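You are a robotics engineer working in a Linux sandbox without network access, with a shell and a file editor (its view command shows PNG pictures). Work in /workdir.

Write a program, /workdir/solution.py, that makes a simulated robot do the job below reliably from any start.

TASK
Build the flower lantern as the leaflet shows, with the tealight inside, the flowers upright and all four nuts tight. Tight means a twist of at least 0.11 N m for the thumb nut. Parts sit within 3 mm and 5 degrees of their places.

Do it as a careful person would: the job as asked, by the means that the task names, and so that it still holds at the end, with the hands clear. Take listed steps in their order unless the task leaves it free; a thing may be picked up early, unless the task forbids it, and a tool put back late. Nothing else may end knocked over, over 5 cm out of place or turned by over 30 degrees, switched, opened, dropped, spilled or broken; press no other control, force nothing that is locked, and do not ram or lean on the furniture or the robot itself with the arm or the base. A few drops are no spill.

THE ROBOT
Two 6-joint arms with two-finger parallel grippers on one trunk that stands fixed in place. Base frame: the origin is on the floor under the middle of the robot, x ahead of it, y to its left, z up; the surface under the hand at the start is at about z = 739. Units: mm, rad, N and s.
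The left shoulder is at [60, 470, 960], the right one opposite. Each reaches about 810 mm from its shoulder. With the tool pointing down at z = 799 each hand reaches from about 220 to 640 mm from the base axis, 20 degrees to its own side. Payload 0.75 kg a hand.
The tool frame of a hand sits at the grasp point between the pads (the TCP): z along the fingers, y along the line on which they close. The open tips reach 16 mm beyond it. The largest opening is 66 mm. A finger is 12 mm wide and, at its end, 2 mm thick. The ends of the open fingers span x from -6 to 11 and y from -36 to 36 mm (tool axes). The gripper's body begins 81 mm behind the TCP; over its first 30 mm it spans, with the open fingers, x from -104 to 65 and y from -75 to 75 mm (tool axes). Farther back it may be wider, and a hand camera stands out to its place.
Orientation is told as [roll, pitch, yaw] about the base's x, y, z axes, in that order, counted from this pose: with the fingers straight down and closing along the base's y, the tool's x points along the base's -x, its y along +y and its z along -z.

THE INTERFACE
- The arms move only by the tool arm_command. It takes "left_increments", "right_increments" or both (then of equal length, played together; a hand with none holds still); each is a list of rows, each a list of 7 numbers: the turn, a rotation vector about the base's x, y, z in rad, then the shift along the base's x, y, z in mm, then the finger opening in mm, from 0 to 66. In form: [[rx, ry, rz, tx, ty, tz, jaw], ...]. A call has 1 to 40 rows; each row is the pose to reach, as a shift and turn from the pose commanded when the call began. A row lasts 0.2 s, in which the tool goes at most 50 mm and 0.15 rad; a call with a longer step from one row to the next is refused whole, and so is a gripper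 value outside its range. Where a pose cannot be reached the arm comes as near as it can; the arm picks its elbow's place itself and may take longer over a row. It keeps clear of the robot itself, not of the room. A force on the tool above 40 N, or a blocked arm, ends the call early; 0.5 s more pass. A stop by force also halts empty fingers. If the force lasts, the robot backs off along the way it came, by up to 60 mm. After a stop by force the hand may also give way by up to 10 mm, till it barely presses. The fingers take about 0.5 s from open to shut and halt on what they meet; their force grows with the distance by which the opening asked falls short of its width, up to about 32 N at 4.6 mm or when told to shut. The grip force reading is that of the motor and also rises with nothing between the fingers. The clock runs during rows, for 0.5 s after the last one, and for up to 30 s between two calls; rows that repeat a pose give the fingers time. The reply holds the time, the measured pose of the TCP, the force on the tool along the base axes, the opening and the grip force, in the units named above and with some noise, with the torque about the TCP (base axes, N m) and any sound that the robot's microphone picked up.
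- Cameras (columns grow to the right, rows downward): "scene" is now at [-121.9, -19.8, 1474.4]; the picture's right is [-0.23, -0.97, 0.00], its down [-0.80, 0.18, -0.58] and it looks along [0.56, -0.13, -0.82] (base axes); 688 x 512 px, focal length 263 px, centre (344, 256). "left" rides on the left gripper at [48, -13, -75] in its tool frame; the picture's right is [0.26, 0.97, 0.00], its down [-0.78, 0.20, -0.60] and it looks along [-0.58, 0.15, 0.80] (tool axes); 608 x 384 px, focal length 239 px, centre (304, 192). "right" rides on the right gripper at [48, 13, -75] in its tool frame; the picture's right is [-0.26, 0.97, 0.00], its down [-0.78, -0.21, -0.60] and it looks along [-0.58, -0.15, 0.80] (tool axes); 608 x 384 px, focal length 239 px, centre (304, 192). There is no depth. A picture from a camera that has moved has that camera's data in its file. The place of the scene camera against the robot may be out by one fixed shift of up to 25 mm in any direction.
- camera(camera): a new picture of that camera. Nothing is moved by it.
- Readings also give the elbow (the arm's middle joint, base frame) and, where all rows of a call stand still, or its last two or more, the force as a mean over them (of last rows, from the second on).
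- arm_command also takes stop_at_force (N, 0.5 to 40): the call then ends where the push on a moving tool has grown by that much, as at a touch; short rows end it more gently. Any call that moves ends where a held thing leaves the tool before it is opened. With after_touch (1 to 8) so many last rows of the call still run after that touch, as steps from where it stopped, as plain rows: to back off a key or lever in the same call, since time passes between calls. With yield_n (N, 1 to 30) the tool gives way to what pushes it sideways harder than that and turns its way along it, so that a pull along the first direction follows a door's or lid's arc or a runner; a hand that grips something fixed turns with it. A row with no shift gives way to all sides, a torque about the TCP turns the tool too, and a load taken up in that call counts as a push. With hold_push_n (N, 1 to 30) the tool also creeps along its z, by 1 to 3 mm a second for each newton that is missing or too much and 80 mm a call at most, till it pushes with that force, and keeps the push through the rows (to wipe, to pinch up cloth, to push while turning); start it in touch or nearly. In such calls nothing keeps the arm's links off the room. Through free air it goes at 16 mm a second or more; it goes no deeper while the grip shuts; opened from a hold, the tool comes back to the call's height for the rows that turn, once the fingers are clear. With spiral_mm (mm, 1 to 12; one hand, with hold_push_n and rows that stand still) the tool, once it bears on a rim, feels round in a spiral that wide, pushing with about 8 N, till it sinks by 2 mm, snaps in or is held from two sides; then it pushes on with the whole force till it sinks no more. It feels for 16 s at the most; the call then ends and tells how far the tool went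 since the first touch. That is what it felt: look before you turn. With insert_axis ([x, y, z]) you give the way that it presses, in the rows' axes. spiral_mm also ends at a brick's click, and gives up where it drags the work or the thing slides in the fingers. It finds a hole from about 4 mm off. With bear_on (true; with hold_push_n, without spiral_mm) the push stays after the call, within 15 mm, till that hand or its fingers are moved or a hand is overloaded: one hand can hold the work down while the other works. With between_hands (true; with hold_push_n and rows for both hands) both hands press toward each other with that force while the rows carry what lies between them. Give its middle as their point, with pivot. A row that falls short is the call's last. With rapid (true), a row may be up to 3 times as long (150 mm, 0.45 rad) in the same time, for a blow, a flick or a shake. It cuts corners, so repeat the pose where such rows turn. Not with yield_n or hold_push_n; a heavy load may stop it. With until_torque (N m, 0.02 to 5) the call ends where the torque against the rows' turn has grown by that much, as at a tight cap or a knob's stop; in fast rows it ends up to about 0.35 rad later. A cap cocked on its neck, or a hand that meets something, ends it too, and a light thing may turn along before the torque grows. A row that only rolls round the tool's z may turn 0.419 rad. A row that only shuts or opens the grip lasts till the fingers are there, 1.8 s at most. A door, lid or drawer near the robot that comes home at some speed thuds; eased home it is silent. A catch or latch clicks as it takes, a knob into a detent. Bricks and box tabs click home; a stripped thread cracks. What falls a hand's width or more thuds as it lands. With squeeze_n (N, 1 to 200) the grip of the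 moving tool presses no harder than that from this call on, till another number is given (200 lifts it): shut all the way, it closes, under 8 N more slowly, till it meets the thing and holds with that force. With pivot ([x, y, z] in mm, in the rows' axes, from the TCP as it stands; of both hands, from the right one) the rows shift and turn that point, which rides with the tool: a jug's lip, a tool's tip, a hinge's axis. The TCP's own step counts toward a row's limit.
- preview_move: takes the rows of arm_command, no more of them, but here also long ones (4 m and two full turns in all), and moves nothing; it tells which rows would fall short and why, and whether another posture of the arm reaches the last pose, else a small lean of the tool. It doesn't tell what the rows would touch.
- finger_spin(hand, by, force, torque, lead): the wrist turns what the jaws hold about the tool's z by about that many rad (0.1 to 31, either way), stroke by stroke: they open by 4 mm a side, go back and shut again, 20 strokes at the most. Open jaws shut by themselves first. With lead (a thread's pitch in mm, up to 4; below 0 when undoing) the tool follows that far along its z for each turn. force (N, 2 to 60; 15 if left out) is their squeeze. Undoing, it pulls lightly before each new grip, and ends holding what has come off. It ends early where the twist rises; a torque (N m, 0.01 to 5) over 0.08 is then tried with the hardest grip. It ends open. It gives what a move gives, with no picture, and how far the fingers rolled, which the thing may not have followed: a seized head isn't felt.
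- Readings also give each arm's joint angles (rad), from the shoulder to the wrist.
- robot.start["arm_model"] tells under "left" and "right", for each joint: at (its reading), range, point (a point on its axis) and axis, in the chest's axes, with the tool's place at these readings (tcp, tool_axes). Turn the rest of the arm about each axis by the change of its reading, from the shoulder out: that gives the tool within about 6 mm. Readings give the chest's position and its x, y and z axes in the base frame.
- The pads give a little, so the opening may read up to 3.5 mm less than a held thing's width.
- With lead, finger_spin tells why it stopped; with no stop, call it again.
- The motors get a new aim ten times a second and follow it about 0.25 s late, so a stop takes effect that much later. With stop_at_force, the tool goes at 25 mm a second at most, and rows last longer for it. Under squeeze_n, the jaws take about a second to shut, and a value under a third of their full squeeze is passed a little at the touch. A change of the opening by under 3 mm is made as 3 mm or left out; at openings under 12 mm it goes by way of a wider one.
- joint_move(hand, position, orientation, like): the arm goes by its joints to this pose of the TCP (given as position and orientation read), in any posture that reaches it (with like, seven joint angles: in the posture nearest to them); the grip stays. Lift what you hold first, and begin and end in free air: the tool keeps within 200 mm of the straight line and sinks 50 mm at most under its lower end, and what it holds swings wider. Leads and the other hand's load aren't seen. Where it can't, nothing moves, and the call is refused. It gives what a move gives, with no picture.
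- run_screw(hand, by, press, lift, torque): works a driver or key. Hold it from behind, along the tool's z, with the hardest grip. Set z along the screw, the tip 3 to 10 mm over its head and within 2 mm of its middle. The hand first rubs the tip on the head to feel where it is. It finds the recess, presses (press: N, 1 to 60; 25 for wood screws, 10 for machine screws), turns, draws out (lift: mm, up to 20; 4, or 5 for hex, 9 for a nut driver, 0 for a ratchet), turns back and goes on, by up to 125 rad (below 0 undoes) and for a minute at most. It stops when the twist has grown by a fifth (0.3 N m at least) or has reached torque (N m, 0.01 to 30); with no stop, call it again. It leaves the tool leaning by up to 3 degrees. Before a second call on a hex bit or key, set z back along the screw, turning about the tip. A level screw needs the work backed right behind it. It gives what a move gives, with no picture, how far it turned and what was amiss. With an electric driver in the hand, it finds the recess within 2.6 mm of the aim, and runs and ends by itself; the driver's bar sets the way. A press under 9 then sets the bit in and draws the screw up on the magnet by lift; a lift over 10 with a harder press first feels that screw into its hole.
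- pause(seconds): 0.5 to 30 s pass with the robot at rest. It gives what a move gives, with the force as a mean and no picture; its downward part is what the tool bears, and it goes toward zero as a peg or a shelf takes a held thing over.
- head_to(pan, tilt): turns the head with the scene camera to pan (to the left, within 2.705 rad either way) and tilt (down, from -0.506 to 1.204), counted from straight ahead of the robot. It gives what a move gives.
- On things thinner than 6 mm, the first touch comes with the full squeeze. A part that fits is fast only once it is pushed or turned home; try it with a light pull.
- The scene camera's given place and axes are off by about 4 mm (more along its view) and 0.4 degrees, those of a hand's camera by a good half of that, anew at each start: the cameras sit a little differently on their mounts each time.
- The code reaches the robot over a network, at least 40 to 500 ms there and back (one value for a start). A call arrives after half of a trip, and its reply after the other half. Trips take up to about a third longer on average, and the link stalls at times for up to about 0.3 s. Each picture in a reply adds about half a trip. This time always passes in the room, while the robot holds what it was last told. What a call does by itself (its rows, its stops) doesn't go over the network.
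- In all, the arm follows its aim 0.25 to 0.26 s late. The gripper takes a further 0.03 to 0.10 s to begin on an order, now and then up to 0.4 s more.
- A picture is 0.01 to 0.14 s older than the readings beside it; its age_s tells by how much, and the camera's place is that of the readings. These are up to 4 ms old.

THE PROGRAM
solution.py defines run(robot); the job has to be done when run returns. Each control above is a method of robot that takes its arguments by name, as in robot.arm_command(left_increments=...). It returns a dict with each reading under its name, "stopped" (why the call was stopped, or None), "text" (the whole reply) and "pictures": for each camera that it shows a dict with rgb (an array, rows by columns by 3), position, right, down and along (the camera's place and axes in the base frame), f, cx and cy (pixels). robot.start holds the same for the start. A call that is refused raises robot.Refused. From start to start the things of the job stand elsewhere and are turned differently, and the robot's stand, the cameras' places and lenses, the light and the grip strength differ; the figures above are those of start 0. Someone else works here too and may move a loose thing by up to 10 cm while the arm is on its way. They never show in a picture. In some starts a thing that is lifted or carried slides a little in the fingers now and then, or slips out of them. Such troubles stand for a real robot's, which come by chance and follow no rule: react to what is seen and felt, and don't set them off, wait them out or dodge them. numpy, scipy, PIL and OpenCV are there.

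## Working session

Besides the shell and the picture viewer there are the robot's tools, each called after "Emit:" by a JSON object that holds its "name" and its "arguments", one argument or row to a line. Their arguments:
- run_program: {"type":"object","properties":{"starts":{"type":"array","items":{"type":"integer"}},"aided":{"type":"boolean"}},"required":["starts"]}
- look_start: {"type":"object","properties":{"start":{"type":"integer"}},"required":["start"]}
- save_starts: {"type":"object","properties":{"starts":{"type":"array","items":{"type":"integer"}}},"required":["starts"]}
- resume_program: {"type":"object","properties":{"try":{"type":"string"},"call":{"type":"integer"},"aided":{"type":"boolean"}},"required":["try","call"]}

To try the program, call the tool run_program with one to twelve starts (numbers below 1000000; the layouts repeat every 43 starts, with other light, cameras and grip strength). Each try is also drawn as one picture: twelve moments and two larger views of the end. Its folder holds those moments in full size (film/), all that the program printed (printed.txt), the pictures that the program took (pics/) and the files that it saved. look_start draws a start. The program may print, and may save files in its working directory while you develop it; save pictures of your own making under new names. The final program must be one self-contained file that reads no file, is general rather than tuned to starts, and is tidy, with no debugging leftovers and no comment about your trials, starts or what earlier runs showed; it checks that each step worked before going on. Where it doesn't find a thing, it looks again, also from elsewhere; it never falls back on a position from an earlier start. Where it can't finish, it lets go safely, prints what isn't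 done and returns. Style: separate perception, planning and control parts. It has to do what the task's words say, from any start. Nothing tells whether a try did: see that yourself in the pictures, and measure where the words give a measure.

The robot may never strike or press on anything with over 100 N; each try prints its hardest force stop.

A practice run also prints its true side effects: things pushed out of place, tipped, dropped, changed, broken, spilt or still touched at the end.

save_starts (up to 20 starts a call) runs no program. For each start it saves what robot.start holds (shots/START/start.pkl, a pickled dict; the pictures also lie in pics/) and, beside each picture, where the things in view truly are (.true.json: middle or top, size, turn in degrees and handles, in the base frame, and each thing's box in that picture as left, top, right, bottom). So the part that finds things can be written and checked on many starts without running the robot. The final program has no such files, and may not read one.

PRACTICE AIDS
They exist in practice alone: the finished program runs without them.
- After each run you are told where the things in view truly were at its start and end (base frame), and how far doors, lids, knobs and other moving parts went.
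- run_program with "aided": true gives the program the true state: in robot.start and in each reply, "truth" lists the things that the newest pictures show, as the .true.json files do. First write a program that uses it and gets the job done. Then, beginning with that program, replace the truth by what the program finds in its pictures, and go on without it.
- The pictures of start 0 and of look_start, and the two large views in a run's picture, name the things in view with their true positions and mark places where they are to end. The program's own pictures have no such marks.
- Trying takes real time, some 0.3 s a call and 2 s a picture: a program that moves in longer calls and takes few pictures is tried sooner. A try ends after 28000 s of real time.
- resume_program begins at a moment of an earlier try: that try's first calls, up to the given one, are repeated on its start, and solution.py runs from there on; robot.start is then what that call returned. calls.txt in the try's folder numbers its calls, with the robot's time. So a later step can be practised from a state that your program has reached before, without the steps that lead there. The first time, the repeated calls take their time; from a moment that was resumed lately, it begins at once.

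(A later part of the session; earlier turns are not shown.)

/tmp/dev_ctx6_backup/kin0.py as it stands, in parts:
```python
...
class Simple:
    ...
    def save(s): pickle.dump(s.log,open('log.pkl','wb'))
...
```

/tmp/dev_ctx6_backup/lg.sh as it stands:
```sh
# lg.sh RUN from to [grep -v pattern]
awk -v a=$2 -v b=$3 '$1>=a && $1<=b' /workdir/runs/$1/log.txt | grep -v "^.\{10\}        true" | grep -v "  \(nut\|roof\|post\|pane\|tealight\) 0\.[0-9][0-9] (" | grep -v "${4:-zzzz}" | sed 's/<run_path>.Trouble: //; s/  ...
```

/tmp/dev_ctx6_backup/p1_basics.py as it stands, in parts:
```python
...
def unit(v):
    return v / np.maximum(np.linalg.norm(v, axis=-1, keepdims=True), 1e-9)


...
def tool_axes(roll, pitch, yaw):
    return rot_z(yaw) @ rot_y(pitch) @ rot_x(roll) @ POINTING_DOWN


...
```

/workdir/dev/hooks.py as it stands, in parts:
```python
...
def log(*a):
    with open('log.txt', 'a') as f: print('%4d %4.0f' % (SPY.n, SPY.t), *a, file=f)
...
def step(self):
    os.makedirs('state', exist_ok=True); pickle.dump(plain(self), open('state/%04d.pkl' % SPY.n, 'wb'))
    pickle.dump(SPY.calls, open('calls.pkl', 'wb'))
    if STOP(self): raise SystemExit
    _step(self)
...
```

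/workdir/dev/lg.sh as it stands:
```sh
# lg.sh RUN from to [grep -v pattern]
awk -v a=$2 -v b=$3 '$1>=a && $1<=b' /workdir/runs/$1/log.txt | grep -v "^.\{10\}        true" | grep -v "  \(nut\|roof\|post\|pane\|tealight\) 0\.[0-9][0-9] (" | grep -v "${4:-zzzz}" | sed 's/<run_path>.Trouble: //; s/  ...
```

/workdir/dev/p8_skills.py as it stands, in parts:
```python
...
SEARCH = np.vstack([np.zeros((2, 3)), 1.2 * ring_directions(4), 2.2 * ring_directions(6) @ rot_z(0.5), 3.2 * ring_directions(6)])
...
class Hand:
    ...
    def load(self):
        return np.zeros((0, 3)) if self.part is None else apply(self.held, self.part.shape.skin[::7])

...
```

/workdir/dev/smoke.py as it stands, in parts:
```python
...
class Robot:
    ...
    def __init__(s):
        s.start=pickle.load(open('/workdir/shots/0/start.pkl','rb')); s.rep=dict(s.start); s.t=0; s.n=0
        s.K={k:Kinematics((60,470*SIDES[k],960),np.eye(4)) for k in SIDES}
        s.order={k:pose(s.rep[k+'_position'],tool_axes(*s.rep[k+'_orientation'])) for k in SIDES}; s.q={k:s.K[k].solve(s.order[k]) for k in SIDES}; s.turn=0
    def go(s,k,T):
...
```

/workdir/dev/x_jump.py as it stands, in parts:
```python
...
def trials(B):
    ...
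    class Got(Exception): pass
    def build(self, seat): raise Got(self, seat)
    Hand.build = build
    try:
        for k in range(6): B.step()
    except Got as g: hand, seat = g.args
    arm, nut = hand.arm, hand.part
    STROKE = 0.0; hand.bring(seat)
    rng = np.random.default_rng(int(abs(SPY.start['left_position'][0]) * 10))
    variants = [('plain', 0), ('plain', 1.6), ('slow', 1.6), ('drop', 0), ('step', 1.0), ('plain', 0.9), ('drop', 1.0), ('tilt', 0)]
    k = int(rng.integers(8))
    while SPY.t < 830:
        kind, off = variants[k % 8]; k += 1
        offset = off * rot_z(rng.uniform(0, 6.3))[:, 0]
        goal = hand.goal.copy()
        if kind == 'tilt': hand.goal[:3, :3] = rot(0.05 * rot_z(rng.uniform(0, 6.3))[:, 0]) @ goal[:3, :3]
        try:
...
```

View /tmp/m.png

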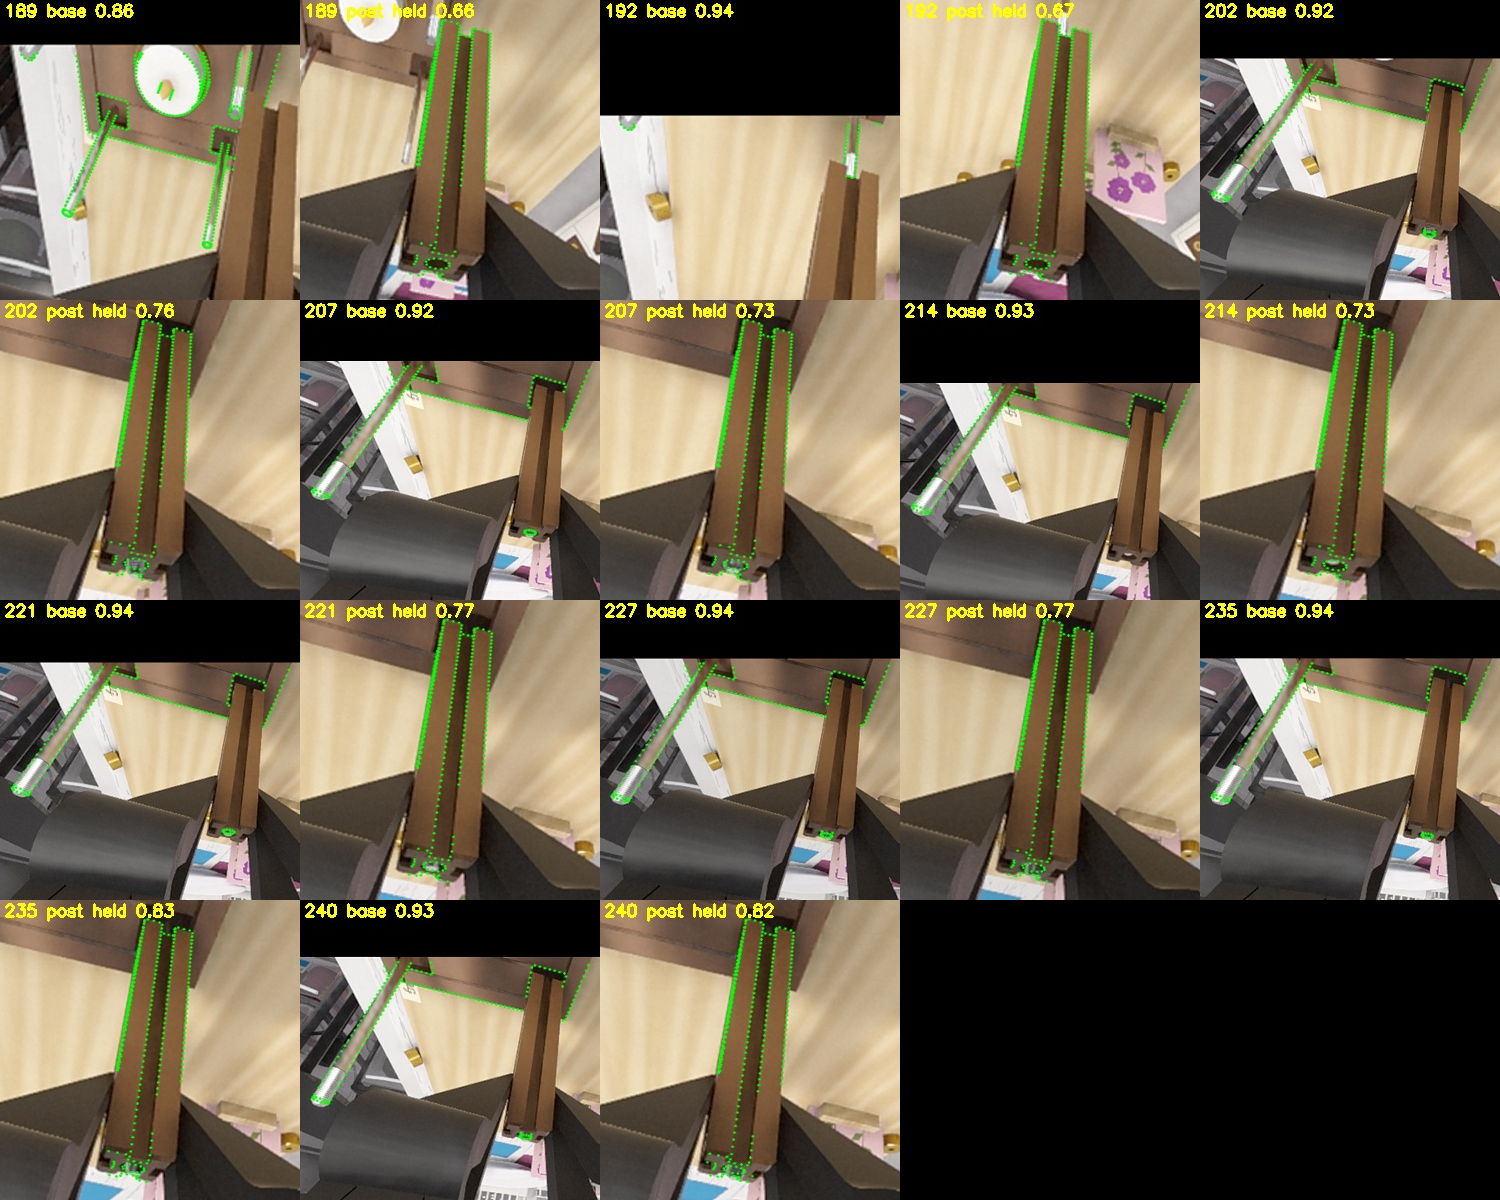

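```bash
cd /workdir && sed -n '/^ROD_PLACES\|^BASE_TOP/,$p' dev/p2_shapes.py | head -90; cat dev/st.py
```

```text
ROD_PLACES = 40.0 * np.array([[1, 1, 0], [-1, 1, 0], [-1, -1, 0], [1, -1, 0]])
BASE_SIDE, BASE_TOP, POCKET_FLOOR, RING_TOP = 120.0, 20.0, 14.0, 28.0
ROD_WIDTH, ROD_TOP = 4.8, 119.0
POST_WIDTH, POST_HEIGHT = 18.0, 92.0
PANE_WIDTH, PANE_THICKNESS, PANE_HEIGHT = 68.0, 4.0, 85.0
ROOF_SIDE, ROOF_PLATE, KNOB_RADIUS = 112.0, 5.0, 15.0
NUT_RADIUS, NUT_HEIGHT, NUT_BORE, NUT_COUNTERSINK = 10.0, 11.5, 2.75, 3.5
TEALIGHT_RADIUS, TEALIGHT_HEIGHT = 19.0, 19.5
BOARD_SIZE = np.array([300.0, 640.0, 11.0])


def base_shape():
    shape = Shape("base", "brown", 3.0, 4).block((BASE_SIDE, BASE_SIDE, BASE_TOP))
    shape.drum(22.4, RING_TOP - BASE_TOP, UP * BASE_TOP, "gold", rims=False, solid=False)
    shape.circle(22.5, UP * (RING_TOP - 1), UP, 1, "gold").circle(19.9, UP * (RING_TOP - 1), UP, -1, "gold")
    for place in ROD_PLACES:
        shape.square(20.5, place + UP * BASE_TOP)
        shape.drum(ROD_WIDTH / 2, ROD_TOP - 12 - BASE_TOP, place + UP * BASE_TOP, "any", rims=False)
        shape.drum(ROD_WIDTH / 2, 12, place + UP * (ROD_TOP - 12), "any")
    return shape.finish()


def post_shape():
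    shape = Shape("post", "brown", 2.0, 4).block((11, 11, POST_HEIGHT))
    for place in ROD_PLACES:
        shape.block((6.5, 6.5, POST_HEIGHT), np.sign(place) * (POST_WIDTH - 6.6) / 2)
    return shape.circle(3.0, UP * POST_HEIGHT, UP, 0, "any").circle(3.0, 0 * UP, -UP, 0, "any").finish()


def roof_shape():
    shape = Shape("roof", "brown", 3.0, 4).block((ROOF_SIDE, ROOF_SIDE, ROOF_PLATE))
    for place in ROD_PLACES:
        shape.circle(3.6, place + UP * ROOF_PLATE, UP, 0, "any")
    shape.drum(KNOB_RADIUS, 24, UP * 9, rims=False).circle(18, UP * ROOF_PLATE, UP, 0)
    return shape.drum(18, 1, UP * 34).drum(8, 7, UP * 35, rims=False).finish()


def nut_shape():
    shape = Shape("nut", "gold", 1.5, 0).drum(NUT_RADIUS, NUT_HEIGHT - 1.2, 0.6 * UP)
    for level, face in ((0, -UP), (NUT_HEIGHT, UP)):
        shape.circle(NUT_BORE, UP * level, face, 0, "any").circle(NUT_RADIUS - 0.6, UP * level, face, 0)
    return shape.finish()


def tealight_shape():
    shape = Shape("tealight", "white", 2.0, 0).drum(TEALIGHT_RADIUS, TEALIGHT_HEIGHT)
    return shape.drum(3.5, 12, UP * (TEALIGHT_HEIGHT + 3), "flame", rims=False).finish()


BASE, POST, ROOF, NUT, TEALIGHT = base_shape(), post_shape(), roof_shape(), nut_shape(), tealight_shape()
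PANE = Shape("pane", "reddish", 1.0, 2).block((PANE_WIDTH, PANE_THICKNESS, PANE_HEIGHT), colour="rosy").finish()
ROD_TIP = Shape("rod", "white", 0.6, 0).drum(2.3, 5, rims=False).circle(2.3, UP * 5, UP).finish()
BOARD = Shape("board", "tan", 8.0, 2).block(BOARD_SIZE).finish()


@functools.lru_cache
def symmetries(shape, upright=False):
    """The poses at which a shape looks as it does at the origin."""
    count = shape.turns or 24
    turns = [standing(0, 0, 0, k * 2 * np.pi / count) for k in range(count)]
    if shape is POST and not upright:
        turns += [pose(UP * shape.height, rot_x(np.pi)) @ turn for turn in turns]
    return np.array(turns)


# Cuts through a finger: z, the two ends in x, and its inner and outer face from the pad's plane.
FINGER_CUTS = ((16, -1, 6, 0, 2), (0, -8, 11, 1, 11), (-20, -16, 17, 2, 19), (-48, -29, 27, 5, 24), (-75, -22, 22, 5, 24))
FINGERTIP = 16.0
FULL_OPENING = 66.0


def finger_corners(opening, sign):
    return np.vstack([box((x0, x1), sign * (opening / 2 + np.array([inner, outer])), (z,))
                      for z, x0, x1, inner, outer in FINGER_CUTS])
# st.py RUNPREFIX shape : insertion statistics
import sys,glob,re
pre,shape=sys.argv[1:3]
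for d in sorted(glob.glob('/workdir/runs/%s_start*'%pre)):
    out=[];cur=None
    for l in open(d+'/log.txt'):
        w=l.split()
        if 'BUILD' in l or 'SHIFT' in l or 'DRAG' in l:
            cur=None
            if w[2]=='BUILD' and w[3]==shape: cur=['@'+w[0]]; out.append(cur)
        elif cur is not None:
            f=re.findall(r'-?\d+\.?\d*',l[10:])
            if w[2] in('in',) or w[2:4]==['on','rod']: cur.append('%s/%.0f'%(f[0],float(f[3])))
            if w[2]=='seat': cur.append('s%s'%f[0])
            if w[2]=='height': cur.append('h%s'%f[0])
            if w[2:4]==['at','seat']: cur.append('z%s'%f[3])
            if w[2]=='TROUBLE': cur.append('TROUBLE')
    print(d[-7:],' | '.join(' '.join(c) for c in out))
```

```bash
cd /workdir && cat > /tmp/pk.py <<'E'
import glob,re,collections
for shape in ('post','pane','roof','tealight'):
  C=collections.defaultdict(list)
  for f in sorted(glob.glob('runs/03[135]_start*/log.txt')):
    cur=None
    for l in list(open(f))+['0 0 BUILD x']:
        w=l.split()
        if len(w)<3: continue
        if w[2] in('BUILD','TROUBLE','SHIFT','DRAG'):
            if cur and cur['shape']==shape and cur['n'][0]: C[cur['tilt']].append((*cur['n'],f.split('/')[1].replace('_start',':')+'/'+cur['call']))
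            cur=dict(shape=w[3],tilt=w[-1],n=[0,0,0],st=0,call=w[0]) if w[2]=='BUILD' else None
        elif cur:
            if w[2]=='in': cur['n'][cur['st']]+=1
            if w[2]=='down': cur['st']=1
            if w[2]=='seat': cur['n'][2]+=1
  print(shape)
  for t,v in C.items():
    print('  tilt',t,len(v),'entry',sorted(collections.Counter(a[0] for a in v).items()),'pocket',sorted(collections.Counter(a[1] for a in v).items()),'seat',sorted(collections.Counter(a[2] for a in v).items()),[a[3] for a in v if max(a[:2])>3])
E
python3 /tmp/pk.py
```

```text
post
  tilt 25 19 entry [(1, 16), (2, 1), (4, 1), (10, 1)] pocket [(1, 7), (2, 6), (3, 1), (4, 1), (5, 2), (9, 1), (12, 1)] seat [(0, 1), (1, 18)] ['031:47/284', '031:55/181', '033:86/250', '035:17/183', '035:22/173', '035:30/178']
  tilt 10 21 entry [(1, 18), (2, 3)] pocket [(1, 14), (2, 6), (5, 1)] seat [(1, 21)] ['035:30/755']
  tilt 30 9 entry [(1, 7), (2, 2)] pocket [(1, 2), (2, 2), (3, 1), (5, 1), (7, 1), (8, 1), (9, 1)] seat [(1, 9)] ['031:55/107', '033:54/229', '035:13/183', '035:13/313']
  tilt 20 14 entry [(1, 11), (2, 2), (5, 1)] pocket [(1, 6), (2, 4), (3, 3), (12, 1)] seat [(0, 1), (1, 13)] ['031:55/227', '035:30/417']
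  tilt 5 10 entry [(1, 10)] pocket [(1, 5), (2, 3), (4, 1), (6, 1)] seat [(1, 10)] ['033:50/175', '035:27/238']
  tilt 0 24 entry [(1, 22), (2, 2)] pocket [(1, 20), (2, 3), (4, 1)] seat [(1, 23), (2, 1)] ['031:66/190']
  tilt 15 20 entry [(1, 18), (2, 2)] pocket [(1, 12), (2, 5), (3, 2), (6, 1)] seat [(1, 20)] ['035:17/241']
  tilt -30 3 entry [(1, 2), (3, 1)] pocket [(1, 2), (3, 1)] seat [(1, 3)] []
pane
  tilt 0 35 entry [(1, 31), (2, 2), (3, 2)] pocket [(0, 35)] seat [(0, 1), (1, 32), (3, 2)] []
  tilt 5 31 entry [(1, 29), (2, 2)] pocket [(0, 31)] seat [(1, 29), (3, 2)] []
  tilt 10 30 entry [(1, 26), (2, 2), (5, 2)] pocket [(0, 30)] seat [(1, 28), (3, 2)] ['031:55/419', '033:86/369']
  tilt 15 14 entry [(1, 10), (2, 4)] pocket [(0, 14)] seat [(1, 14)] []
  tilt 20 5 entry [(1, 5)] pocket [(0, 5)] seat [(1, 5)] []
  tilt 25 3 entry [(1, 2), (2, 1)] pocket [(0, 3)] seat [(1, 3)] []
roof
  tilt 20 2 entry [(1, 2)] pocket [(0, 2)] seat [(1, 2)] []
  tilt 25 3 entry [(1, 2), (5, 1)] pocket [(0, 3)] seat [(1, 2), (3, 1)] ['035:30/975']
  tilt 30 4 entry [(1, 1), (4, 1), (5, 1), (8, 1)] pocket [(0, 4)] seat [(1, 2), (3, 2)] ['031:55/493', '033:54/570', '035:13/535']
  tilt 5 4 entry [(1, 3), (2, 1)] pocket [(0, 4)] seat [(1, 4)] []
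  tilt 15 6 entry [(1, 5), (4, 1)] pocket [(0, 6)] seat [(1, 5), (3, 1)] ['033:45/465']
  tilt 0 2 entry [(1, 1), (2, 1)] pocket [(0, 2)] seat [(1, 2)] []
  tilt 10 6 entry [(1, 5), (8, 1)] pocket [(0, 6)] seat [(1, 5), (3, 1)] ['031:78/529']
tealight
  tilt 5 24 entry [(1, 24)] pocket [(0, 24)] seat [(1, 24)] []
  tilt 0 6 entry [(1, 6)] pocket [(0, 6)] seat [(1, 6)] []
```

```bash
cd /workdir && cat > /tmp/pk2.py <<'E'
import glob,re,pickle,numpy as np,sys
sys.path.insert(0,'/workdir')
from dev.lib import *
R=[]
for f in sorted(glob.glob('runs/03[135]_start*/log.txt')):
    C={c[0]:c for c in pickle.load(open(f.replace('log.txt','calls.pkl'),'rb'))}
    cur=None
    for l in open(f):
        w=l.split()
        if len(w)<3: continue
        nums=lambda: [float(x) for x in re.findall(r'-?\d+\.?\d*',l[10:])]
        if w[2] in('BUILD','TROUBLE','SHIFT','DRAG'):
            cur=dict(tilt=int(w[-1]),side=w[-2],st=0,k=0) if w[2]=='BUILD' and w[3]=='post' else None
        elif cur:
            if w[2]=='down': cur['st']=1
            if cur['st'] and w[2]=='above': cur['miss']=np.array(nums()[:6]); cur['call']=int(w[0])
            if cur['st'] and w[2]=='in':
                n=int(w[0]); s=cur['side']
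                if n not in C or cur['call'] not in C: continue
                a,b=C[cur['call']][3],C[n][3]
                A=tool_axes(*a[s+'_orientation']); B=tool_axes(*b[s+'_orientation'])
                ex=unit(A[:,0]*[1,1,0]); ey=unit(A[:,1]*[1,1,0])
                off=0.6*SEARCH[cur['k']]-cur['miss'][:3]
                dp=np.array(b[s+'_position'])-a[s+'_position']; dfoot=dp+np.cross(Rotation.from_matrix(B@A.T).as_rotvec(),[0,0,-85])
                R.append((cur['tilt'],cur['k'],off@ex,off@ey,nums()[0]<-3.7,dfoot@ex,dfoot@ey,cur['miss'][3:]@ey,cur['miss'][5]))
                cur['k']+=1
R=np.array(R,float); np.save('/tmp/pk.npy',R)
for name,m in (('tilt<15',(R[:,0]<15)&(R[:,0]>=0)),('tilt>=15',R[:,0]>=15)):
    r=R[m]; print(name,len(r),r[:,4].mean().round(2))
    for c,nm in ((2,'x'),(3,'y')):
        print('  ',nm,[(lo,int(((r[:,c]>=lo)&(r[:,c]<hi)).sum()),r[(r[:,c]>=lo)&(r[:,c]<hi),4].mean().round(2)) for lo,hi in ((-9,-1),(-1,-.5),(-.5,0),(0,.5),(.5,1),(1,9))])
    for ok in (0,1): print('   ok',ok,'foot drift x,y mean',r[r[:,4]==ok][:,5:7].mean(0).round(2),'sd',r[r[:,4]==ok][:,5:7].std(0).round(2))
E
OMP_NUM_THREADS=1 python3 /tmp/pk2.py 2>&1 | sed 's/np.float64//g'
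```

```text
tilt<15 82 0.67
   x [(-9, 2, (0.5)), (-1, 9, (0.33)), (-0.5, 35, (0.71)), (0, 26, (0.69)), (0.5, 7, (0.86)), (1, 3, (0.67))]
   y [(-9, 2, (1.0)), (-1, 5, (0.4)), (-0.5, 37, (0.68)), (0, 30, (0.73)), (0.5, 7, (0.43)), (1, 1, (1.0))]
   ok 0 foot drift x,y mean [-1.26  0.72] sd [0.9 0.6]
   ok 1 foot drift x,y mean [-0.41  0.21] sd [0.72 0.64]
tilt>=15 164 0.37
   x [(-9, 8, (0.38)), (-1, 28, (0.29)), (-0.5, 45, (0.38)), (0, 48, (0.4)), (0.5, 20, (0.45)), (1, 15, (0.27))]
   y [(-9, 5, (0.0)), (-1, 17, (0.41)), (-0.5, 40, (0.5)), (0, 61, (0.34)), (0.5, 29, (0.31)), (1, 12, (0.25))]
   ok 0 foot drift x,y mean [-1.94  0.37] sd [1.18 0.8 ]
   ok 1 foot drift x,y mean [-0.59  0.1 ] sd [0.7  0.62]
```

```bash
cd /workdir && cat > /tmp/pk3.py <<'E'
import glob,re,pickle,numpy as np,sys,collections
R=[]
for f in sorted(glob.glob('runs/03[135]_start*/log.txt')):
    cur=None;last=None
    for l in open(f):
        w=l.split()
        if len(w)<3: continue
        nums=lambda: [float(x) for x in re.findall(r'-?\d+\.?\d*',l[10:])]
        if w[2] in('BUILD','TROUBLE','SHIFT','DRAG'):
            cur=dict(tilt=int(w[-1]),st=0,k=0) if w[2]=='BUILD' and w[3]=='post' else None
        elif cur:
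            if w[2]=='down': cur['st']=1
            if w[2]=='true': cur[last]=nums()
            if w[2]=='held': cur['dh']=nums()
            last=w[2]
            if cur['st'] and w[2]=='above': cur['miss']=nums()
            if cur['st'] and w[2]=='in' and 'held' in cur and 'lantern' in cur:
                p,b=cur['held'],cur['lantern']
                R.append((cur['tilt'],cur['k'],nums()[0]<-3.7,(p[3]-b[3]+45)%90-45,p[4],b[4],np.hypot(*cur['miss'][3:5]),cur['miss'][5],np.hypot(*cur['miss'][:2]),nums()[0],nums()[3],cur['miss'][2]))
                cur['k']+=1
R=np.array(R,float)
def tab(c,edges,name): print(name,[(lo,int(m.sum()),float(R[m,2].mean().round(2))) for lo,hi in zip(edges,edges[1:]) for m in [(R[:,c]>=lo)&(R[:,c]<hi)] if m.any()])
tab(3,[-9,-2,-1,0,1,2,3,9],'rel yaw'); tab(4,[0,1,2,9],'post tilt'); tab(5,[0,1,2,9],'base tilt'); tab(6,[0,3,6,9,50],'tilt miss'); tab(8,[0,.4,.7,1.2,9],'lat miss'); tab(1,[0,1,2,3,5,12],'k'); tab(11,[-9,-1,-.5,0,.5,1,9],'zmiss')
print(np.histogram(R[:,9],np.arange(-10,3))[0])
E
python3 /tmp/pk3.py
```

```text
rel yaw [(-9, 29, 0.07), (-2, 41, 0.37), (-1, 66, 0.52), (0, 76, 0.57), (1, 36, 0.64), (2, 2, 0.5), (3, 1, 0.0)]
post tilt [(0, 117, 0.56), (1, 132, 0.39), (2, 2, 0.5)]
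base tilt [(0, 249, 0.47), (1, 2, 0.5)]
tilt miss [(0, 105, 0.57), (3, 108, 0.44), (6, 22, 0.23), (9, 16, 0.31)]
lat miss [(0, 65, 0.6), (0.4, 118, 0.47), (0.7, 50, 0.34), (1.2, 18, 0.33)]
k [(0, 120, 0.57), (1, 52, 0.56), (2, 23, 0.35), (3, 27, 0.26), (5, 29, 0.21)]
zmiss [(-9, 26, 0.35), (-1, 28, 0.54), (-0.5, 44, 0.5), (0, 56, 0.48), (0.5, 45, 0.49), (1, 52, 0.44)]
[ 0  0  0 16 65 34  6 26 61 41  1  1]
```

```bash
cd /workdir && cat > /tmp/pk4.py <<'E'
import glob,re,pickle,numpy as np,sys,collections
for shape in ('post','pane','roof'):
  R=[]
  for f in sorted(glob.glob('runs/03[135]_start*/log.txt')):
    cur=None;last=None
    for l in open(f):
        w=l.split()
        if len(w)<3: continue
        nums=lambda: [float(x) for x in re.findall(r'-?\d+\.?\d*',l[10:])]
        if w[2] in('BUILD','TROUBLE','SHIFT','DRAG'):
            cur=dict(tilt=int(w[-1]),side=w[-2],st=0,k=0,s=np.zeros(3),y=0) if w[2]=='BUILD' and w[3]==shape else None
        elif cur:
            if w[2]=='down': cur['st']=1
            if w[2]=='true': cur[last]=nums()
            if w[2] in('held','gripped'): cur['s']=cur['s']+nums()[3:6]
            last=w[2]
            if (cur['st'] or shape!='post') and w[2]=='above' and 'held' in cur and 'lantern' in cur and cur['k']<1:
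                p,b=cur['held'],cur['lantern']; t=np.radians(cur['tilt'])
                R.append((cur['tilt'],cur['side']=='left',(p[3]-b[3]+45)%90-45,*np.degrees(cur['s']/1e3)))
                cur['k']+=1
  R=np.array(R,float); print(shape,len(R))
  for lo,hi in ((-40,8),(8,18),(18,40)):
    for s in (0,1):
        r=R[(R[:,0]>=lo)&(R[:,0]<hi)&(R[:,1]==s)]
        if len(r)>3: print('  tilt',lo,'left',s,len(r),'rel yaw %.2f +- %.2f'%(r[:,2].mean(),r[:,2].std()),'fit rz %.2f +- %.2f'%(r[:,5].mean(),r[:,5].std()),'rx %.2f +- %.2f'%(r[:,3].mean(),r[:,3].std()),'slope %.2f'%np.polyfit(r[:,5],r[:,2],1)[0],'resid sd %.2f mean %.2f'%((r[:,2]-r[:,5]).std(),(r[:,2]-r[:,5]).mean()))
E
python3 /tmp/pk4.py
```

```text
post 120
  tilt -40 left 1 37 rel yaw 0.00 +- 0.81 fit rz -0.12 +- 0.61 rx 0.18 +- 0.26 slope 0.07 resid sd 0.99 mean 0.12
  tilt 8 left 1 38 rel yaw -0.95 +- 1.38 fit rz -0.54 +- 1.01 rx -0.05 +- 0.27 slope 0.78 resid sd 1.15 mean -0.40
  tilt 18 left 1 41 rel yaw -0.73 +- 1.17 fit rz -0.87 +- 0.89 rx -0.40 +- 0.33 slope 0.93 resid sd 0.83 mean 0.14
pane 118
  tilt -40 left 0 66 rel yaw -0.30 +- 0.55 fit rz -0.13 +- 0.12 rx -0.05 +- 0.08 slope 0.09 resid sd 0.56 mean -0.18
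  tilt 8 left 0 44 rel yaw -0.09 +- 0.47 fit rz -0.10 +- 0.13 rx -0.04 +- 0.09 slope 0.76 resid sd 0.46 mean 0.01
  tilt 18 left 0 8 rel yaw -0.25 +- 0.43 fit rz 0.05 +- 0.04 rx -0.04 +- 0.07 slope 3.14 resid sd 0.42 mean -0.30
roof 27
  tilt -40 left 1 4 rel yaw 0.00 +- 0.00 fit rz 0.14 +- 0.27 rx 0.16 +- 0.25 slope 0.00 resid sd 0.27 mean -0.14
  tilt 8 left 1 11 rel yaw 0.09 +- 0.79 fit rz -0.00 +- 0.35 rx 0.01 +- 0.26 slope 1.33 resid sd 0.65 mean 0.10
  tilt 18 left 1 6 rel yaw -0.67 +- 0.47 fit rz 0.45 +- 0.90 rx 0.15 +- 0.29 slope -0.01 resid sd 1.02 mean -1.11
```

```bash
cd /workdir; W=150 bash dev/lg.sh 035_start30 279 420 "lantern\|above\| in \|held" | cut -c1-150 | head -50; echo ...;  W=150 bash dev/lg.sh 035_start30 531 760 "lantern\|above\| in " | cut -c1-150 | grep -v "pane\|nut\|roof" | head -60
```

```text
 408 688 down [-0.3 1.7 -1 1.3 -0.5 0.4] [2.2 -2.2 2.8]
 413 694 seat -0.6 [-3.2 2.3 7.6]
 417 698 at seat post 0 [0.4 -0 -0.5 2.1 -3.3 13 ] 0.77 794
 417 698 sites 12.3 [(383, 36), (383, -104), (383, -104), (383, -104)]
 417 698 BUILD post (571.4 186.7 749.7 yaw 90.7 tilt 0.2) seat 3 left 20
 419 706 locate post (571.4 187.3 749.6 yaw 90.2 tilt 0.2) [0 0.6 -0.2 0.5 0.4 -7.6] 0.86 888
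...
 646 1066 held [-0.4 0.3 2.2 18.6 -22 46.3] 0.81 888
 649 1069 held [-0.8 0.5 0.6 -23.2 -10.2 -33.9] 0.89 886
 656 1081 down [-0.5 2.5 -1 10.5 4.4 4.9] [0.8 -1.3 2.7]
 658 1083 held [0.9 -0.4 -1 19.4 6.2 32.8] 0.88 891
 662 1088 seat -0.4 [-1.8 0 8.8]
 666 1092 at seat post 1 [0.7 -0.6 -0.7 2.9 -2.8 36.2] 0.90 787
 666 1092 sites 12.5 [(380, 51), (400, -89), (400, -89), (400, -89)]
 666 1092 BUILD post (495.4 258.4 750.0 yaw 0.4 tilt 0.2) seat 3 left 20
 668 1098 locate post (496.1 259.0 749.3 yaw 3.1 tilt 0.1) [0.8 0.6 -0.7 1.2 2.7 46.6] 0.81 871
 671 1103 at grip [0.1 -0.1 0.4 -0.8 -1.5 3.4]
 672 1104 width 17.3
 673 1104 gripped [-0.5 0.2 -0.7 -7.8 6.3 -27.6] 0.90 770
 675 1106 held [0.2 -0.1 -0.2 2.5 4.1 5.7] 0.89 767
 677 1111 held [0.1 0 0.2 -0.4 4.2 -1.1] 0.70 768
 680 1114 held [-0 -0 0 -0.2 0 -2.4] 0.64 765
 685 1123 down [0.5 2.1 -1.1 4.1 -1.1 8 ] [1.6 -1.8 2.7]
 687 1125 held [0.5 -0 -0.2 -0.2 4.8 2.9] 0.77 771
 692 1131 seat 0.0 [-2 2 5.3]
 696 1135 at seat post 3 [0.1 0.3 -0.9 9.6 3.3 26.6] 0.70 800
 696 1135 TROUBLE no post was found ['work', 'step', 'step']
 755 1228 sites 12.4 [(380, 51), (400, -89), (400, -89), (400, -89)]
 755 1228 BUILD post (495.6 186.1 750.4 yaw 90.3 tilt 0.3) seat 2 left 10
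 757 1248 locate post (495.9 186.4 750.0 yaw 90.4 tilt 0.2) [0.3 0.4 -0.4 3.8 2.8 2.7] 0.80 718
```

```bash
cd /workdir && awk '$1>=531 && $1<=650' runs/035_start30/log.txt | grep -v "lantern\|above\|true\| pane\| nut\| roof" | cut -c1-140 | head -40; awk '$1>=279 && $1<=408' runs/035_start30/log.txt | grep -v "lantern\|above\|true\| pane\| nut\| roof" | cut -c1-140 | head -24
```

```text
 531  856 TROUBLE <run_path>.Trouble: the post doesn't go in ['work', 'step', 'step', 'build', 'lower', 'feed']
 590  950    post 0.00 (495.3 258.1 796.1 yaw 90.0 tilt 0.3) 0.74 2522
 590  950    post 0.00 (694.7 -218.6 797.0 yaw 72.7 tilt 0.2) 0.18 1562
 590  950    post 0.00 (701.7 -190.4 796.9 yaw 81.9 tilt 0.1) 0.16 1084
 590  950    post 0.00 (698.7 -113.1 796.8 yaw 2.8 tilt 0.2) 0.41 1277
 590  950    post 0.00 (702.2 -168.7 796.3 yaw -0.6 tilt 0.5) 0.43 1184
 590  950    post 0.00 (701.4 -242.8 796.6 yaw 11.7 tilt 0.1) 0.27 2011
 590  950    post 0.00 (702.2 -168.7 796.3 yaw -0.6 tilt 0.5) 0.43 1184
 590  950    post 0.00 (698.7 -113.1 796.8 yaw 2.8 tilt 0.2) 0.41 1277
 590  950    post 0.00 (701.4 -242.8 796.6 yaw 11.7 tilt 0.1) 0.27 2011
 590  950    post 0.00 (694.7 -218.6 797.0 yaw 72.7 tilt 0.2) 0.18 1562
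 590  950    post 0.00 (701.7 -190.4 796.9 yaw 81.9 tilt 0.1) 0.16 1084
 644 1046    post 0.00 (495.2 258.4 796.0 yaw 90.4 tilt 0.2) 0.65 2888
 644 1046    post 0.00 (701.5 -187.8 797.4 yaw 90.0 tilt 0.5) 0.15 2648
 644 1046    post 0.00 (700.3 -218.5 796.4 yaw 72.7 tilt 0.2) 0.16 2701
 644 1046    post 0.00 (699.6 -168.9 797.6 yaw 1.0 tilt 0.4) 0.35 2138
 644 1046    post 0.00 (495.2 258.4 796.0 yaw 0.4 tilt 0.2) 0.65 2888
 644 1046    post 0.00 (495.9 186.3 795.9 yaw 91.0 tilt 0.2) 0.55 3274
 644 1046    post 0.00 (706.7 -237.5 797.2 yaw 60.1 tilt 0.4) 0.28 2399
 644 1046    post 0.00 (495.2 258.4 796.0 yaw 0.4 tilt 0.2) 0.65 2888
 644 1046    post 0.00 (495.9 186.3 795.9 yaw 91.0 tilt 0.2) 0.55 3274
 644 1046    post 0.00 (699.6 -168.9 797.6 yaw 1.0 tilt 0.4) 0.35 2138
 644 1046    post 0.00 (706.7 -237.5 797.2 yaw 60.1 tilt 0.4) 0.28 2399
 644 1046    post 0.00 (700.3 -218.5 796.4 yaw 72.7 tilt 0.2) 0.16 2701
 644 1046    post 0.00 (701.5 -187.8 797.4 yaw 90.0 tilt 0.5) 0.15 2648
 646 1066    held [ -0.4   0.3   2.2  18.6 -22.   46.3] 0.81 888
 649 1069    held [ -0.8   0.5   0.6 -23.2 -10.2 -33.9] 0.89 886
 279  458 TROUBLE <run_path>.Trouble: the post doesn't go in ['work', 'step', 'step', 'build', 'lower', 'feed']
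 338  552    post 0.00 (571.6 187.0 795.3 yaw 91.2 tilt 0.3) 0.66 3204
 338  552    post 0.00 (496.1 186.1 795.6 yaw 88.3 tilt 0.3) 0.54 2827
 338  552    post 0.00 (495.6 258.6 795.7 yaw 90.7 tilt 0.3) 0.77 2393
 338  552    post 0.00 (700.1 -189.3 797.4 yaw 64.3 tilt 0.1) 0.16 3097
 338  552    post 0.00 (701.7 -214.9 795.4 yaw 46.0 tilt 0.3) 0.14 2599
 338  552    post 0.00 (571.6 187.0 795.2 yaw 91.2 tilt 0.2) 0.66 3207
 338  552    post 0.00 (697.0 -174.0 795.9 yaw 24.5 tilt 0.4) 0.24 2735
 338  552    post 0.00 (496.1 186.1 795.6 yaw 88.1 tilt 0.3) 0.54 2825
 338  552    post 0.00 (700.4 -234.9 796.8 yaw 65.0 tilt 0.4) 0.23 2123
 338  552    post 0.00 (571.6 187.0 795.2 yaw 91.2 tilt 0.2) 0.66 3207
 338  552    post 0.00 (496.1 186.1 795.6 yaw 88.1 tilt 0.3) 0.54 2825
 338  552    post 0.00 (697.0 -174.0 795.9 yaw 24.5 tilt 0.4) 0.24 2735
 338  552    post 0.00 (700.4 -234.9 796.8 yaw 65.0 tilt 0.4) 0.23 2123
 338  552    post 0.00 (700.1 -189.3 797.4 yaw 64.3 tilt 0.1) 0.16 3097
 338  552    post 0.00 (701.7 -214.9 795.4 yaw 46.0 tilt 0.3) 0.14 2599
 392  646    post 0.00 (495.8 258.7 795.4 yaw 91.1 tilt 0.4) 0.66 2888
 392  646    post 0.00 (571.3 186.8 795.6 yaw 90.8 tilt 0.2) 0.61 3568
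 392  646    post 0.00 (699.5 -185.1 797.2 yaw 64.0 tilt 0.2) 0.17 3254
 392  646    post 0.00 (698.4 -217.8 795.8 yaw 64.9 tilt 0.2) 0.16 2617
 392  646    post 0.00 (571.2 186.6 795.7 yaw 90.7 tilt 0.2) 0.62 3474
 392  646    post 0.00 (703.2 -169.6 796.3 yaw 2.0 tilt 0.6) 0.25 3140
 392  646    post 0.00 (495.8 186.1 795.7 yaw 0.6 tilt 0.3) 0.50 2440
 392  646    post 0.00 (700.8 -113.0 797.2 yaw 11.0 tilt 0.1) 0.41 2460
```

```bash
cd /workdir && cat > /tmp/ac.py <<'E'
import glob,re,collections
D=collections.defaultdict(list)
for f in sorted(glob.glob('runs/03[1345]_start*/log.txt')):
    seen=set()
    for l in open(f):
        w=l.split()
        if len(w)>4 and w[3]=='0.00':
            n=[float(x) for x in re.findall(r'-?\d+\.?\d*',l[10:])]
            key=(w[0],w[2],round(n[1]/10),round(n[2]/10))
            if key in seen: continue
            seen.add(key)
            D[w[2]].append((n[6],int(n[1]),int(n[2]),int(n[3]),int(n[5]),f.split('/')[1].replace('_start',':')+'/'+w[0]))
for k,v in D.items():
    print(k,len(v),'>0.62:',sum(a[0]>0.62 for a in v))
    for a in sorted(v):
        if (0.33 if k=='nut' else 0.42)<a[0]<=0.60: print('    ',a)
E
python3 /tmp/ac.py | head -90
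```

```text
roof 97 >0.62: 96
post 432 >0.62: 289
     (0.43, 702, -168, 796, 0, '035:30/590')
     (0.44, 702, -107, 796, 0, '035:30/157')
     (0.45, 479, 189, 796, 0, '034:89/62')
     (0.5, 495, 186, 795, 0, '035:30/392')
     (0.5, 751, -167, 797, 0, '035:13/62')
     (0.52, 502, 261, 791, 0, '033:77/62')
     (0.54, 496, 186, 795, 0, '035:30/338')
     (0.55, 495, 186, 795, 0, '035:30/644')
     (0.57, 455, 259, 795, 0, '033:45/62')
     (0.59, 495, 186, 796, 0, '035:30/755')
     (0.59, 495, 258, 796, 0, '035:30/157')
     (0.59, 516, 129, 795, 0, '035:22/62')
     (0.6, 549, 199, 795, 0, '035:13/62')
pane 467 >0.62: 338
     (0.43, 464, -190, 792, 2, '035:22/62')
     (0.43, 513, -207, 790, 3, '031:78/62')
     (0.43, 612, -194, 795, 1, '034:89/62')
     (0.43, 705, -131, 794, 0, '035:25/62')
     (0.43, 712, -94, 794, 3, '033:51/62')
     (0.44, 614, -249, 794, 1, '034:58/62')
     (0.44, 616, -155, 790, 2, '031:58/62')
     (0.44, 658, -154, 791, 3, '031:78/62')
     (0.44, 712, -216, 797, 3, '031:44/855')
     (0.45, 617, -157, 791, 1, '034:58/62')
     (0.45, 710, -244, 794, 4, '033:54/62')
     (0.46, 562, -204, 792, 2, '031:49/62')
     (0.46, 710, -196, 791, 2, '033:77/62')
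     (0.46, 716, -217, 796, 2, '031:44/801')
     (0.47, 611, -193, 797, 2, '033:46/62')
     (0.47, 654, -175, 798, 1, '033:50/62')
     (0.47, 655, -170, 795, 5, '035:26/62')
     (0.47, 656, -156, 796, 3, '031:59/62')
     (0.47, 657, -153, 799, 1, '035:14/62')
     (0.47, 661, -154, 797, 5, '034:16/62')
     (0.47, 707, -200, 796, 1, '035:17/62')
     (0.47, 711, -4, 793, 3, '031:49/62')
     (0.47, 713, -216, 795, 1, '031:44/1025')
     (0.47, 713, -194, 796, 1, '031:44/801')
     (0.47, 713, -194, 796, 4, '031:44/967')
     (0.47, 715, -101, 797, 4, '033:72/62')
     (0.48, 605, -117, 791, 4, '031:66/62')
     (0.48, 611, -195, 798, 1, '034:132/62')
     (0.48, 658, -155, 797, 5, '034:59/62')
     (0.48, 662, -174, 796, 3, '035:14/62')
     (0.48, 712, -195, 795, 1, '031:44/1025')
     (0.48, 716, -122, 796, 1, '033:72/62')
     (0.49, 655, -156, 798, 2, '033:50/62')
     (0.49, 711, -115, 794, 1, '033:51/62')
     (0.49, 713, -193, 796, 1, '031:44/855')
     (0.49, 715, -217, 796, 4, '031:44/967')
     (0.49, 716, -194, 796, 4, '031:44/592')
     (0.5, 650, -171, 800, 1, '035:18/62')
     (0.5, 660, -155, 793, 3, '034:145/62')
     (0.5, 661, -260, 792, 3, '035:19/62')
     (0.5, 708, -119, 794, 0, '031:49/62')
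     (0.5, 717, -217, 795, 3, '031:44/592')
     (0.51, 601, -201, 792, 1, '033:109/62')
     (0.51, 605, -199, 795, 0, '035:21/62')
     (0.51, 609, -193, 799, 1, '034:46/62')
     (0.51, 662, -172, 789, 5, '035:27/62')
     (0.51, 707, -97, 795, 1, '031:49/62')
     (0.51, 711, -195, 798, 0, '031:44/62')
     (0.51, 713, -196, 795, 3, '031:52/62')
     (0.52, 532, -141, 793, 1, '031:44/592')
     (0.52, 656, -153, 789, 3, '035:27/62')
     (0.52, 660, -180, 797, 6, '034:83/62')
     (0.52, 705, -196, 798, 2, '035:30/62')
     (0.53, 561, -313, 793, 1, '035:5/62')
     (0.53, 653, -153, 799, 3, '035:18/62')
     (0.53, 664, -178, 794, 2, '033:67/62')
     (0.53, 708, -144, 800, 4, '034:98/62')
     (0.53, 709, -145, 795, 2, '031:55/62')
     (0.53, 713, -216, 796, 1, '031:44/1079')
     (0.54, 526, -141, 793, 2, '031:44/646')
     (0.54, 596, -202, 795, 1, '031:66/62')
     (0.54, 656, -194, 800, 1, '033:63/62')
     (0.54, 707, -105, 795, 1, '033:53/62')
     (0.54, 712, -195, 796, 3, '031:44/646')
     (0.54, 712, -166, 797, 1, '034:98/62')
     (0.55, 658, -162, 796, 3, '034:83/62')
     (0.55, 664, -197, 794, 2, '033:45/62')
     (0.55, 715, -215, 795, 0, '031:44/646')
     (0.56, 658, -173, 796, 2, '034:102/62')
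     (0.56, 707, -126, 793, 4, '033:53/62')
     (0.56, 710, -166, 794, 2, '031:55/62')
     (0.57, 530, -211, 793, 2, '033:53/62')
     (0.57, 714, -146, 797, 2, '034:55/62')
     (0.58, 558, -215, 792, 2, '035:25/62')
```

```bash
cd /workdir && python3 dev/st.py 033 nut | cut -c1-260; python3 dev/st.py 031 nut | cut -c1-260; grep -n "STROKE) @ axes\|STROKE.*@ axes" runs/033_start45/solution.py; grep -n "def drawn_in" -A12 dev/p6_plan.py
```

```text
tart109 @400 -4.0/14 h3.3 | @502 -3.4/15 h4.4 | @614 -5.9/2 h3.1 TROUBLE z0.6 TROUBLE z1.1
start45 @512 -3.6/14 h3.3 | @609 -2.8/13 h3.7 | @707 -4.0/14 h3.2 | @800 -3.1/14 h4.0
start46 @365 -2.6/9 h4.8 | @479 -2.9/6 h3.8 | @589 -3.4/12 h4.0 | @771 -3.3/16 h4.2
start50 @453 -3.0/6 h4.5 | @559 -3.2/15 h4.0 | @684 -2.7/6 h4.4 | @794 -4.4/14 h5.6
start51 
start53 
start54 @612 -3.1/13 h5.2 | @703 -1.6/13 h5.3 | @786 -2.7/15 h4.5 | @868 -2.0/17 h5.2
start63 @433 -2.3/14 h5.2 TROUBLE z1.3 TROUBLE z1.3 | @689 -2.1/12 h7.4 TROUBLE -3.5/16 h3.4 | @893 -2.9/14 h5.1 | @1000 -2.6/15 h4.5
start67 @496 -3.4/8 h4.0 | @597 -2.2/14 h4.9 | @702 -7.4/4 h-0.7 TROUBLE z0.9 TROUBLE z1.
start72 @520 -3.3/10 h4.9 TROUBLE TROUBLE TROUBLE TROUBLE
start77 
start86 
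start43 
start44 
start47 @575 -4.0/8 h3.4 | @666 -3.6/10 h2.8 | @765 -3.0/12 h2.9 | @843 -3.3/16 h2.6
start49 @474 -2.1/14 h4.9 | @571 TROUBLE | @639 -2.4/14 h2.1 | @775 TROUBLE | @843 TROUBLE | @911 -2.9/16 h4.2 | @1079 -2.8/14 h4.9
start52 @533 -3.2/7 h4.3 | @621 -2.9/14 h3.9 | @703 -2.8/14 h4.3 | @793 -2.6/18 h4.0
start55 @560 -3.3/0 h5.1 | @662 -2.3/8 h5.0 | @769 -1.9/11 h4.2
start58 @519 -1.5/8 h6.5 -2.6/12 h5.4 | @626 -1.0/14 h9.4 -1.1/16 h5.1 | @728 -1.2/16 h5.6 | @836 -3.0/16 h4.1
start59 @484 -6.7/4 h2.7 | @564 -3.5/13 h3.5 | @637 -2.9/11 h5.3 TROUBLE | @794 -4.4/9 h3.6 TROUBLE | @971 TROUBLE TROUBLE
start66 @417 -3.7/14 h3.4 | @511 TROUBLE TROUBLE TROUBLE TROUBLE
start78 @607 -2.7/11 h4.4 | @721 -2.5/7 h6.1 0.5/3 h9.1 -2.1/12 h5.9 -2.1/8 h8.3 5.6/6 h13.5 5.9/18 h12.9 TROUBLE z5.8 | @944 -2.6/14 h3.7 | @1054 TROUBLE
1971:            self.goal[:3, :3] = rot_z(self.arm.postures([place @ inverse(self.held)])[0][5] + STROKE) @ axes
301:    def drawn_in(self, side, T):
302-        """T shifted toward the shoulder as far as the arm's reach needs."""
303-        inward = unit((self.shoulder(side) - wrists(T)) * [1, 1, 0])
304-        while self.stretch(side, wrists(T)) > WRIST_REACH + 4:
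305-            T = shifted(T, 2 * inward)
306-        return T
307-
308-    def way(self, side, start, goal, load):
309-        """Tool poses that lead from start to goal: up, across and down, unless it is near."""
310-        step = difference(goal, start)
311-        if np.hypot(*step[:2]) < 12 and np.linalg.norm(step[3:]) < 0.12:
312-            return between(start, goal)
313-        kinematics = self.kinematics[side]
```

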